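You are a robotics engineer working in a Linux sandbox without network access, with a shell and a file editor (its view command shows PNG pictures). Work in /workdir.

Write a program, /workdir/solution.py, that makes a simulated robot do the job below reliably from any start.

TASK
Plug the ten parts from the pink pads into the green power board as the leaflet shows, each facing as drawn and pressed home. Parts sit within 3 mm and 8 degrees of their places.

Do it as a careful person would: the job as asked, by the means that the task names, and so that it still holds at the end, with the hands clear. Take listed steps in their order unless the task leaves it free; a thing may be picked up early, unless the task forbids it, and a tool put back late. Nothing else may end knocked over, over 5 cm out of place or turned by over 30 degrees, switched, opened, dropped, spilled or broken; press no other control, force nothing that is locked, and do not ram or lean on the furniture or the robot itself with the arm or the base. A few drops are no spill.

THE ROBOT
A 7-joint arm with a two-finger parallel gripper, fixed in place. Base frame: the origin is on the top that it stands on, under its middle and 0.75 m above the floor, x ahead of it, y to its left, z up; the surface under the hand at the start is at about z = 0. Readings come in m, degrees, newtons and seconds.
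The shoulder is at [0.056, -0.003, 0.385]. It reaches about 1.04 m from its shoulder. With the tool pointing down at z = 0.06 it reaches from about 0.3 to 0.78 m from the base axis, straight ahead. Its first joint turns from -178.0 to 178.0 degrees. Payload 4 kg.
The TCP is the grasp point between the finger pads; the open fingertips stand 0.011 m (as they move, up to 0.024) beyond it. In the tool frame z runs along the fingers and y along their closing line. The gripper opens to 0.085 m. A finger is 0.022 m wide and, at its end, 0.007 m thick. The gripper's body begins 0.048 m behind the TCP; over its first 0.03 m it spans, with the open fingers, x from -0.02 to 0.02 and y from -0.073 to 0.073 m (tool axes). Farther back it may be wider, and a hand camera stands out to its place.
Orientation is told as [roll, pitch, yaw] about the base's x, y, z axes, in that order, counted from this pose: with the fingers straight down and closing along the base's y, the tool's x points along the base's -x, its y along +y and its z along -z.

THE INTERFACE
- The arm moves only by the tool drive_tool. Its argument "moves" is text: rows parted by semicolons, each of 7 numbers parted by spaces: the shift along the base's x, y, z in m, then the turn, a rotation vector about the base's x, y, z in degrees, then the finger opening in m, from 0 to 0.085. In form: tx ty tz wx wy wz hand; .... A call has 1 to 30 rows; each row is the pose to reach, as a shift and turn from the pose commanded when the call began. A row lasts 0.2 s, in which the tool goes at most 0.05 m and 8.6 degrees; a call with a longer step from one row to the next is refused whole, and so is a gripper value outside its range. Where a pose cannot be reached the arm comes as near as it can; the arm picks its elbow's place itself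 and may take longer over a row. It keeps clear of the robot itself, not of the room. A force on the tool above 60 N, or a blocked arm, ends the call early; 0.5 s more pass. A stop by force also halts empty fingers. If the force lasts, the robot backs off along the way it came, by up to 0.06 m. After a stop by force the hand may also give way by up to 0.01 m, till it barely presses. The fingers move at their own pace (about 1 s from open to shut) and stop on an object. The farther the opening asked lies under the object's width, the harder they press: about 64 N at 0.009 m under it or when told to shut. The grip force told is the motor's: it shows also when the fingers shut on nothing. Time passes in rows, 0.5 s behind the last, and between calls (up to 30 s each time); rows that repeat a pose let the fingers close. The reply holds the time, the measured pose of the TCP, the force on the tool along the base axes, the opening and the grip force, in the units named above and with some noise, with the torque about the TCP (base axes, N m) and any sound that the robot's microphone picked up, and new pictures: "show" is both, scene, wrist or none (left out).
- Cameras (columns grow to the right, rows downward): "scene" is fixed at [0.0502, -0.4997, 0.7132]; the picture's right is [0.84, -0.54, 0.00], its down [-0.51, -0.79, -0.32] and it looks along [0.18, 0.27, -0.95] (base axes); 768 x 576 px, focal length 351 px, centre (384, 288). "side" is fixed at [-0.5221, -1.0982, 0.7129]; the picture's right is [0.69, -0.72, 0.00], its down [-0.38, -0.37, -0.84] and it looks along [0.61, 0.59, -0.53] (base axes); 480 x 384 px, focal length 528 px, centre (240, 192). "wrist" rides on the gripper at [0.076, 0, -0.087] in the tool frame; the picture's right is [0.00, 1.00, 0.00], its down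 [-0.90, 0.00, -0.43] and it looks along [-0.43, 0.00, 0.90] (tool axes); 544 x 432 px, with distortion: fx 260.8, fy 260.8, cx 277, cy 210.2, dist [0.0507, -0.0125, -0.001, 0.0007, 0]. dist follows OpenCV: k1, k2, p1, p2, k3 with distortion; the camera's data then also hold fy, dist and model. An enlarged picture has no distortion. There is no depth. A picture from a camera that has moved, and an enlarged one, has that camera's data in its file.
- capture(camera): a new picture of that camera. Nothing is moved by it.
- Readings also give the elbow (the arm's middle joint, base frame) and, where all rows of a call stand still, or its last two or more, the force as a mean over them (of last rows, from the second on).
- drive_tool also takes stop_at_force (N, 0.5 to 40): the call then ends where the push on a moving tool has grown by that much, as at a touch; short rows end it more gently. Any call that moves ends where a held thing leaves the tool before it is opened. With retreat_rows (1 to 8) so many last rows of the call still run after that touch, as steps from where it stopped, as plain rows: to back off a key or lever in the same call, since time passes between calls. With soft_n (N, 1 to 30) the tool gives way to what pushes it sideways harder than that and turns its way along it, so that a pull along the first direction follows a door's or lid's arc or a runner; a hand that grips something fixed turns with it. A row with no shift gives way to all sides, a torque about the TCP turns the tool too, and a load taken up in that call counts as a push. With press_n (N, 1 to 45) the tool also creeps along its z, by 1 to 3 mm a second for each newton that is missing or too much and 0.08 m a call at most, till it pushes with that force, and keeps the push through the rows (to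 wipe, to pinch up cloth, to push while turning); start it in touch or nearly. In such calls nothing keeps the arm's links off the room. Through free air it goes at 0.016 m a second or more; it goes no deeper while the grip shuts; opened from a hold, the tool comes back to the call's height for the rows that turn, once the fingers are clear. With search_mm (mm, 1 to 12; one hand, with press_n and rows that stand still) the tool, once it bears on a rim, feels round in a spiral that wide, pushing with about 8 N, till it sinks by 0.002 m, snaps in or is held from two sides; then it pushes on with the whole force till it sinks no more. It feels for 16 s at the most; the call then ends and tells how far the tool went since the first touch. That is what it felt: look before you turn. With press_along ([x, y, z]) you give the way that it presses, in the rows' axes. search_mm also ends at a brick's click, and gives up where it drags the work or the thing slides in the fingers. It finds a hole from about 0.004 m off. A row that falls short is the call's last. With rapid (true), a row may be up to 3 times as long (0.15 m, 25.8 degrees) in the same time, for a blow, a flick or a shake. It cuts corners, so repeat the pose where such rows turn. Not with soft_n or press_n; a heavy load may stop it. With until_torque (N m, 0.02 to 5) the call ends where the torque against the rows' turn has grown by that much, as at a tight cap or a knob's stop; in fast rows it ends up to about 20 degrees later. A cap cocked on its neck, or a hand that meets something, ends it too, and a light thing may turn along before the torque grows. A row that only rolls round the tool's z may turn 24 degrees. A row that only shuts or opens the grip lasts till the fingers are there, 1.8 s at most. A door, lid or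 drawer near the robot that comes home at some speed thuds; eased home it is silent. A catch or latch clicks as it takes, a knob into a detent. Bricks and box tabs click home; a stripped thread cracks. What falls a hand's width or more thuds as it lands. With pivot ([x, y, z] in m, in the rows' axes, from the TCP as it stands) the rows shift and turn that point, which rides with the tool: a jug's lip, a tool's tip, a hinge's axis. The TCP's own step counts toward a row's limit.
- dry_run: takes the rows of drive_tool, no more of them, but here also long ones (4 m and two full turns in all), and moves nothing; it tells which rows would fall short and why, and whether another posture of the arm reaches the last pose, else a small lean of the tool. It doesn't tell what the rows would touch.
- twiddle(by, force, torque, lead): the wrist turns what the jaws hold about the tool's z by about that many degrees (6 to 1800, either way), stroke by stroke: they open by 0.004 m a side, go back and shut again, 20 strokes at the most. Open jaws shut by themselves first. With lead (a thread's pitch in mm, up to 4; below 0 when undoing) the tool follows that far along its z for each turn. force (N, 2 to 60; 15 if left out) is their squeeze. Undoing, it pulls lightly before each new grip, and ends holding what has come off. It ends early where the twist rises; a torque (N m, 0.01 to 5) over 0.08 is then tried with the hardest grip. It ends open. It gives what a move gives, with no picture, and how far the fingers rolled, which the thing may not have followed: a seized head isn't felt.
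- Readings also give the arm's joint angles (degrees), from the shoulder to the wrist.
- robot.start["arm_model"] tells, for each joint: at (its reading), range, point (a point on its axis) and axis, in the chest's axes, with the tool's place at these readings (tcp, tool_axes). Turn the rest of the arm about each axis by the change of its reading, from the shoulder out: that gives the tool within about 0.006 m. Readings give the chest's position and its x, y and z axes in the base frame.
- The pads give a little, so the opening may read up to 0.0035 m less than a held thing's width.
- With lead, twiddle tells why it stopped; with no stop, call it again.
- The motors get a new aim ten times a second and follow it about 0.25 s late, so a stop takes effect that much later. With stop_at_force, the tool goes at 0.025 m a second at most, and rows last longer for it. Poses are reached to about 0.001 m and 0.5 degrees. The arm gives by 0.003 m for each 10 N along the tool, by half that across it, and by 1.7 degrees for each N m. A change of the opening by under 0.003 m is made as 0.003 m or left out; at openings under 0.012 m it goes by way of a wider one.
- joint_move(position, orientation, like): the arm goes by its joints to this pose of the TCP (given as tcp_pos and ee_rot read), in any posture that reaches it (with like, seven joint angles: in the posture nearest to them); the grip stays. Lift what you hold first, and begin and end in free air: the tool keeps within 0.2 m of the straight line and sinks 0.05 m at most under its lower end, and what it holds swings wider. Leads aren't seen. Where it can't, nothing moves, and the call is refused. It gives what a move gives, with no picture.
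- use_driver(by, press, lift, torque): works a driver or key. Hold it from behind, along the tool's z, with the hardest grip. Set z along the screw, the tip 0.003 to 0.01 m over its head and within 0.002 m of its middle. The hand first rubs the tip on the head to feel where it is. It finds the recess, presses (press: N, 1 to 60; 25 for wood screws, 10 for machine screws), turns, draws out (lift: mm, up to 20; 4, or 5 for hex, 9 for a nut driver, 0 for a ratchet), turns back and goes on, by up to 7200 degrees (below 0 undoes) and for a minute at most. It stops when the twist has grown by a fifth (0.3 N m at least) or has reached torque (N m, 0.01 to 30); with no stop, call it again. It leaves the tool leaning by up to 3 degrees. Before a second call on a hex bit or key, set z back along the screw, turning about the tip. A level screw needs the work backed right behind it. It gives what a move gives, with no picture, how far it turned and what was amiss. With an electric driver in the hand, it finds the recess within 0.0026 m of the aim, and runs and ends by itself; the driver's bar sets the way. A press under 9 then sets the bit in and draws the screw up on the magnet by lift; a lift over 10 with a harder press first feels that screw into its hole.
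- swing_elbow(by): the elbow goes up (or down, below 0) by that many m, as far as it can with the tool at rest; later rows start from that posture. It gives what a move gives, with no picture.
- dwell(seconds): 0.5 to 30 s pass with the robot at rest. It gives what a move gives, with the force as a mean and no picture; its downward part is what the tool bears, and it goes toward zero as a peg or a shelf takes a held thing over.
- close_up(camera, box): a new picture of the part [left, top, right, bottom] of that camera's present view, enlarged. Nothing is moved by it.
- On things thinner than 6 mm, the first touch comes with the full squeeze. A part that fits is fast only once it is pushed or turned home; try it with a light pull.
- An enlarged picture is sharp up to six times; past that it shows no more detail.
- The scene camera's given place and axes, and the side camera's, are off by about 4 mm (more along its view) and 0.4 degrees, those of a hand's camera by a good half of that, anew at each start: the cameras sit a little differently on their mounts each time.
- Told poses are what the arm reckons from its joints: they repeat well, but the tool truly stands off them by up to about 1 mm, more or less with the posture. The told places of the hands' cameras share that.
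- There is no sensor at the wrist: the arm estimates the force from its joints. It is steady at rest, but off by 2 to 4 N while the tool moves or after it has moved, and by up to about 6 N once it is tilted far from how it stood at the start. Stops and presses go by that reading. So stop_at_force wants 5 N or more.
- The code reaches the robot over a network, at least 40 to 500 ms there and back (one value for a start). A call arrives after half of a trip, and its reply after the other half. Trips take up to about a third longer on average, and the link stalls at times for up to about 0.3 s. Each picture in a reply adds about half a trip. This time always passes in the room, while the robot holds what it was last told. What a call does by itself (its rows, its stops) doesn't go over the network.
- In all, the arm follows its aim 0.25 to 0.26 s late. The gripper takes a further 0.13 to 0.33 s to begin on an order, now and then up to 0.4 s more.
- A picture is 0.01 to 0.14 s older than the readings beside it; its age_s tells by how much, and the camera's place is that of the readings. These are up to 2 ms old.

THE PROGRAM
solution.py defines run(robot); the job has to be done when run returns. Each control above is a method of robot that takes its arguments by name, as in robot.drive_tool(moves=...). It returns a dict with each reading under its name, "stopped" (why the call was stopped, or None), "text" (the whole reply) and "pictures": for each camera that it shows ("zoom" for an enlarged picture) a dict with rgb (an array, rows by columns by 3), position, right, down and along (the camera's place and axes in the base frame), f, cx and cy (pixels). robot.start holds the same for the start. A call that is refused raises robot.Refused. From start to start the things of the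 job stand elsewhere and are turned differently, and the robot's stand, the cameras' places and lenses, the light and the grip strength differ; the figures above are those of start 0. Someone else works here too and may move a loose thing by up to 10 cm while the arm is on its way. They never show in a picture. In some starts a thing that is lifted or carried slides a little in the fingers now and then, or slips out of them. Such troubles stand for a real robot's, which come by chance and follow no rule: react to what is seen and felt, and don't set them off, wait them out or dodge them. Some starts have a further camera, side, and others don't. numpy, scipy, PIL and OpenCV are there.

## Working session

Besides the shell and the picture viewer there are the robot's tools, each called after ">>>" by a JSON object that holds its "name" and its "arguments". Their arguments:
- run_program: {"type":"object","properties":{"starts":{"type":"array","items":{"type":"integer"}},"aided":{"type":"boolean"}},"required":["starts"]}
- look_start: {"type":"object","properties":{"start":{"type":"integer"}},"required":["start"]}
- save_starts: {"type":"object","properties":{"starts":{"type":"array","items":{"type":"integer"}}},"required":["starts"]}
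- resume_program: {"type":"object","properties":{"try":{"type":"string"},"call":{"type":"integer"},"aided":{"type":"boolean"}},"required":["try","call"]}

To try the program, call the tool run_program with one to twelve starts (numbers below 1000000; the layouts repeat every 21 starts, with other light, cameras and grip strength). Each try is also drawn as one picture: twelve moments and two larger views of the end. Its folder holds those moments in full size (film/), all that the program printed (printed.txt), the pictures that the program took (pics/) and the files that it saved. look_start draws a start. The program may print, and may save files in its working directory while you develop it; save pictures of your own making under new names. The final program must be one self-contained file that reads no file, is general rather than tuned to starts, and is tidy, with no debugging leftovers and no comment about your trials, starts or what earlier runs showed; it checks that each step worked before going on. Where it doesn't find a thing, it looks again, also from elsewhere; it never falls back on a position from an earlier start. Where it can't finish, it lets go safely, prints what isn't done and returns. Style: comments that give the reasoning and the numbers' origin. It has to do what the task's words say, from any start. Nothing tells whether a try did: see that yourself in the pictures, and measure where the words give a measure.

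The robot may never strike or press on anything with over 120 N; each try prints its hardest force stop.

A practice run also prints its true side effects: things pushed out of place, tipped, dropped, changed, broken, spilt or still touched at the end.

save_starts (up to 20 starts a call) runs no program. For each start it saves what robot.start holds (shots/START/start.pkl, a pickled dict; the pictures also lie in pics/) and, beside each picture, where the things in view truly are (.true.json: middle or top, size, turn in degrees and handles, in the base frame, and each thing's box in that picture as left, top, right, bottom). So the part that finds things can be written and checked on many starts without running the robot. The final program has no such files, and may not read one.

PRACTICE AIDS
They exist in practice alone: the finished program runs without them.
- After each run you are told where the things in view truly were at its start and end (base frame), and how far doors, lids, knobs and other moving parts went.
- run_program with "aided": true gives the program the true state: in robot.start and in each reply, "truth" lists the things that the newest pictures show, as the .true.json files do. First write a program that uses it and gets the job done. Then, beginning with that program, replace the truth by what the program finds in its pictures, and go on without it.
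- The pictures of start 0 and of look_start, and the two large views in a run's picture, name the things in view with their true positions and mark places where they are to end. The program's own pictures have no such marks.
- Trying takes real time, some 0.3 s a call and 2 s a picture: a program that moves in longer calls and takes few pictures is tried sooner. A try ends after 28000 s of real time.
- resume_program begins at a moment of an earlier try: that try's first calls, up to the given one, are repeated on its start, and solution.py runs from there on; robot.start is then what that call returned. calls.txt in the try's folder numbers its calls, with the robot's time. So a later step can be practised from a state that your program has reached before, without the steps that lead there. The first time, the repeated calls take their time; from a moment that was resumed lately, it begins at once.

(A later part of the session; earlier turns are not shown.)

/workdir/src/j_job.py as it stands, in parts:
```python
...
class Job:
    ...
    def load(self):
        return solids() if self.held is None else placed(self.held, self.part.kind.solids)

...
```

```bash
cd /workdir && python - <<'E'
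import json,glob,os
run='runs/061_start364'
calls=[l.split() for l in open(run+'/calls.txt')]
pics=sorted(glob.glob(run+'/pics/*_zoom.json'))
k=0; line=''
for c in calls:
    n=int(c[0])
    if c[3]=='close_up':
        j=json.load(open(pics[k])); name=os.path.basename(pics[k])[:3]; k+=1
        if 574<float(c[1])<1096 and ('j' in line):
            print(line, '|', n, c[1], 'pic',name, [round(1000*v) for v in j['position']], [round(v,2) for v in j['along']], round(j['f']))
        line='' if 'j' in line else line+'.'
    else: line+=c[3][0]
E
```

```text
.djjj | 265 583.9 pic 308 [145, -80, 194] [0.0, 0.0, -1.0] 1567
dddddd.dd.dd.jjjj | 283 626.2 pic 327 [324, -292, 208] [0.0, 0.0, -1.0] 513
.d..dddddddddddd..j | 303 655.2 pic 348 [144, -243, 200] [-0.22, 0.32, -0.92] 1531
jjj | 307 662.9 pic 352 [216, -119, 200] [-0.16, -0.35, -0.92] 1527
.djjj | 313 674.0 pic 358 [102, -139, 191] [0.19, -0.07, -0.98] 1380
dddd.dd.dd.jjj | 328 700.0 pic 374 [364, -249, 205] [0.12, -0.14, -0.98] 519
.d..dddddddddd..jj | 347 728.4 pic 394 [464, -300, 183] [0.48, -0.42, -0.77] 1570
jj | 350 734.6 pic 397 [607, -300, 182] [-0.48, -0.42, -0.77] 1570
.djjjj | 357 764.1 pic 405 [562, -418, 150] [-0.17, 0.45, -0.88] 1403
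dddddddd.ddjjjj | 373 794.8 pic 421 [242, -255, 142] [-0.41, 0.4, -0.82] 976
dddddjj | 381 812.3 pic 430 [177, -275, 185] [0.21, 0.55, -0.81] 1567
jj | 384 817.7 pic 433 [294, -191, 165] [-0.61, 0.25, -0.75] 1568
.djjj | 390 838.5 pic 439 [220, -146, 175] [-0.4, -0.41, -0.82] 1471
dddddd.dd.jdddjjjj | 409 875.2 pic 460 [203, -163, 175] [-0.02, 0.57, -0.82] 1054
ddddddddjjjj | 422 901.4 pic 474 [237, 132, 451] [-0.0, -0.5, -0.87] 284
j | 424 904.4 pic 476 [281, 3, 450] [0.21, -0.55, -0.81] 284
j | 426 907.5 pic 478 [393, -111, 451] [0.12, -0.62, -0.77] 284
jj | 429 914.0 pic 481 [656, -297, 450] [-0.42, -0.48, -0.77] 284
jj | 432 929.5 pic 484 [458, -285, 266] [-0.62, -0.12, -0.77] 498
jj | 435 934.9 pic 488 [280, -387, 266] [0.0, 0.5, -0.86] 500
j | 437 944.3 pic 490 [188, -301, 248] [-0.21, 0.7, -0.68] 504
jj | 440 949.5 pic 493 [320, -117, 281] [-0.55, -0.21, -0.81] 503
j | 442 952.6 pic 495 [493, -294, 281] [-0.12, -0.62, -0.78] 502
jj | 445 959.1 pic 498 [379, -490, 280] [0.17, 0.35, -0.92] 502
j | 447 968.5 pic 500 [482, -460, 196] [0.16, 0.35, -0.92] 1568
jj | 450 975.2 pic 503 [554, -336, 197] [-0.12, -0.62, -0.77] 1568
.dj | 454 983.6 pic 507 [495, -358, 162] [0.35, -0.36, -0.86] 1402
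dddddd.dd.dd.jj | 470 1013.3 pic 524 [424, -255, 176] [-0.38, -0.34, -0.86] 489
.d..dddddddddd.ddddd..jj | 495 1050.6 pic 550 [284, -103, 185] [-0.44, -0.25, -0.86] 1568
jj | 498 1056.1 pic 553 [200, -220, 164] [-0.23, 0.51, -0.83] 1567
.dj | 502 1067.3 pic 557 [202, -240, 77] [-0.01, 0.94, -0.33] 1324
ddddd.dd.jjj | 515 1095.8 pic 571 [351, -321, 213] [-0.25, -0.23, -0.94] 525
```

```bash
cd /workdir && sed -n 390,412p runs/061_start364/calls.txt; awk '{print $4,$5,$6}' runs/061_start364/calls.txt | sort | uniq -c; python - <<'E'
import json,glob,os
run='runs/061_start369'
calls=[l.split() for l in open(run+'/calls.txt')]
pics=sorted(glob.glob(run+'/pics/*_zoom.json'))
k=0; line=''
for c in calls:
    n=int(c[0])
    if c[3]=='close_up':
        j=json.load(open(pics[k])); name=os.path.basename(pics[k])[:3]; k+=1
        if n>540 and ('j' in line):
            print(line, '|', n, c[1], 'pic',name, [round(1000*v) for v in j['position']], [round(v,2) for v in j['along']], round(j['f']))
        line='' if 'j' in line else line+'.'
    else: line+=c[3][0]
E
```

```text
390 838.5 s close_up
391 840.8 s drive_tool
392 842.4 s drive_tool
393 844.0 s drive_tool
394 845.6 s drive_tool
395 849.1 s drive_tool
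396 851.1 s drive_tool
397 851.6 s close_up
398 854.0 s drive_tool
399 856.0 s drive_tool
400 856.4 s close_up
401 858.2 s joint_move
402 861.5 s drive_tool
403 863.5 s drive_tool
404 865.0 s drive_tool
405 867.6 s joint_move
406 869.9 s joint_move
407 872.3 s joint_move
408 874.7 s joint_move
409 875.2 s close_up
410 877.8 s drive_tool
411 879.4 s drive_tool
412 882.8 s drive_tool
    247 close_up  
    379 drive_tool  
    250 joint_move  
.d..dd.dddj | 551 963.5 pic 600 [10, -530, 191] [0.23, -0.14, -0.96] 1567
jjjj | 556 975.9 pic 605 [134, -602, 191] [-0.65, -0.0, -0.76] 1568
.dj | 560 984.4 pic 609 [52, -678, 168] [-0.01, 0.43, -0.9] 1567
ddd.dd.dd.j | 572 1007.1 pic 622 [2, -505, 182] [0.42, 0.04, -0.91] 482
.d..dddddddddddd..j | 592 1034.8 pic 642 [25, -516, 181] [0.57, -0.33, -0.76] 1570
jj | 595 1041.3 pic 645 [181, -557, 181] [-0.32, 0.22, -0.92] 1568
.djjj | 601 1061.0 pic 652 [76, -616, 154] [0.13, 0.37, -0.92] 1566
dddd.ddj | 610 1078.3 pic 661 [-73, -601, 150] [0.51, 0.01, -0.86] 1135
dddddddj | 619 1095.1 pic 670 [24, -436, 395] [0.21, 0.7, -0.68] 284
j | 621 1097.5 pic 672 [42, -469, 486] [0.21, 0.36, -0.91] 284
j | 623 1100.3 pic 675 [176, -507, 486] [-0.12, 0.22, -0.97] 284
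j | 625 1103.0 pic 677 [134, -623, 486] [0.0, 0.01, -1.0] 284
j | 627 1116.7 pic 679 [169, -481, 266] [-0.25, 0.43, -0.87] 494
jj | 630 1121.7 pic 682 [-36, -482, 266] [0.6, 0.21, -0.77] 493
j | 632 1132.7 pic 684 [-33, -318, 281] [0.46, 0.36, -0.81] 498
jj | 635 1138.0 pic 687 [192, -296, 247] [-0.4, 0.52, -0.75] 498
j | 637 1141.8 pic 689 [167, -578, 280] [-0.27, -0.0, -0.96] 497
jj | 640 1148.3 pic 692 [-61, -578, 281] [0.6, -0.21, -0.77] 498
j | 642 1154.1 pic 694 [-71, -557, 185] [0.56, -0.33, -0.76] 1568
jj | 645 1160.3 pic 698 [84, -599, 185] [-0.23, 0.13, -0.96] 1567
.dj | 649 1167.9 pic 702 [61, -597, 174] [-0.57, -0.02, -0.82] 1567
dddd.dd.jj | 660 1193.6 pic 713 [157, -490, 132] [-0.81, -0.07, -0.58] 461
.d..dddddddddddddddddd..jj | 687 1232.7 pic 741 [231, -457, 451] [-0.56, 0.32, -0.76] 284
j | 689 1235.0 pic 743 [274, -507, 450] [-0.62, 0.12, -0.77] 284
j | 691 1239.8 pic 745 [171, -481, 266] [-0.56, 0.32, -0.76] 495
j | 693 1243.7 pic 747 [-33, -481, 266] [0.36, 0.45, -0.81] 495
j | 695 1254.9 pic 749 [152, -471, 230] [-0.56, 0.33, -0.76] 507
j | 697 1259.1 pic 751 [-22, -470, 230] [0.37, 0.45, -0.81] 508
```

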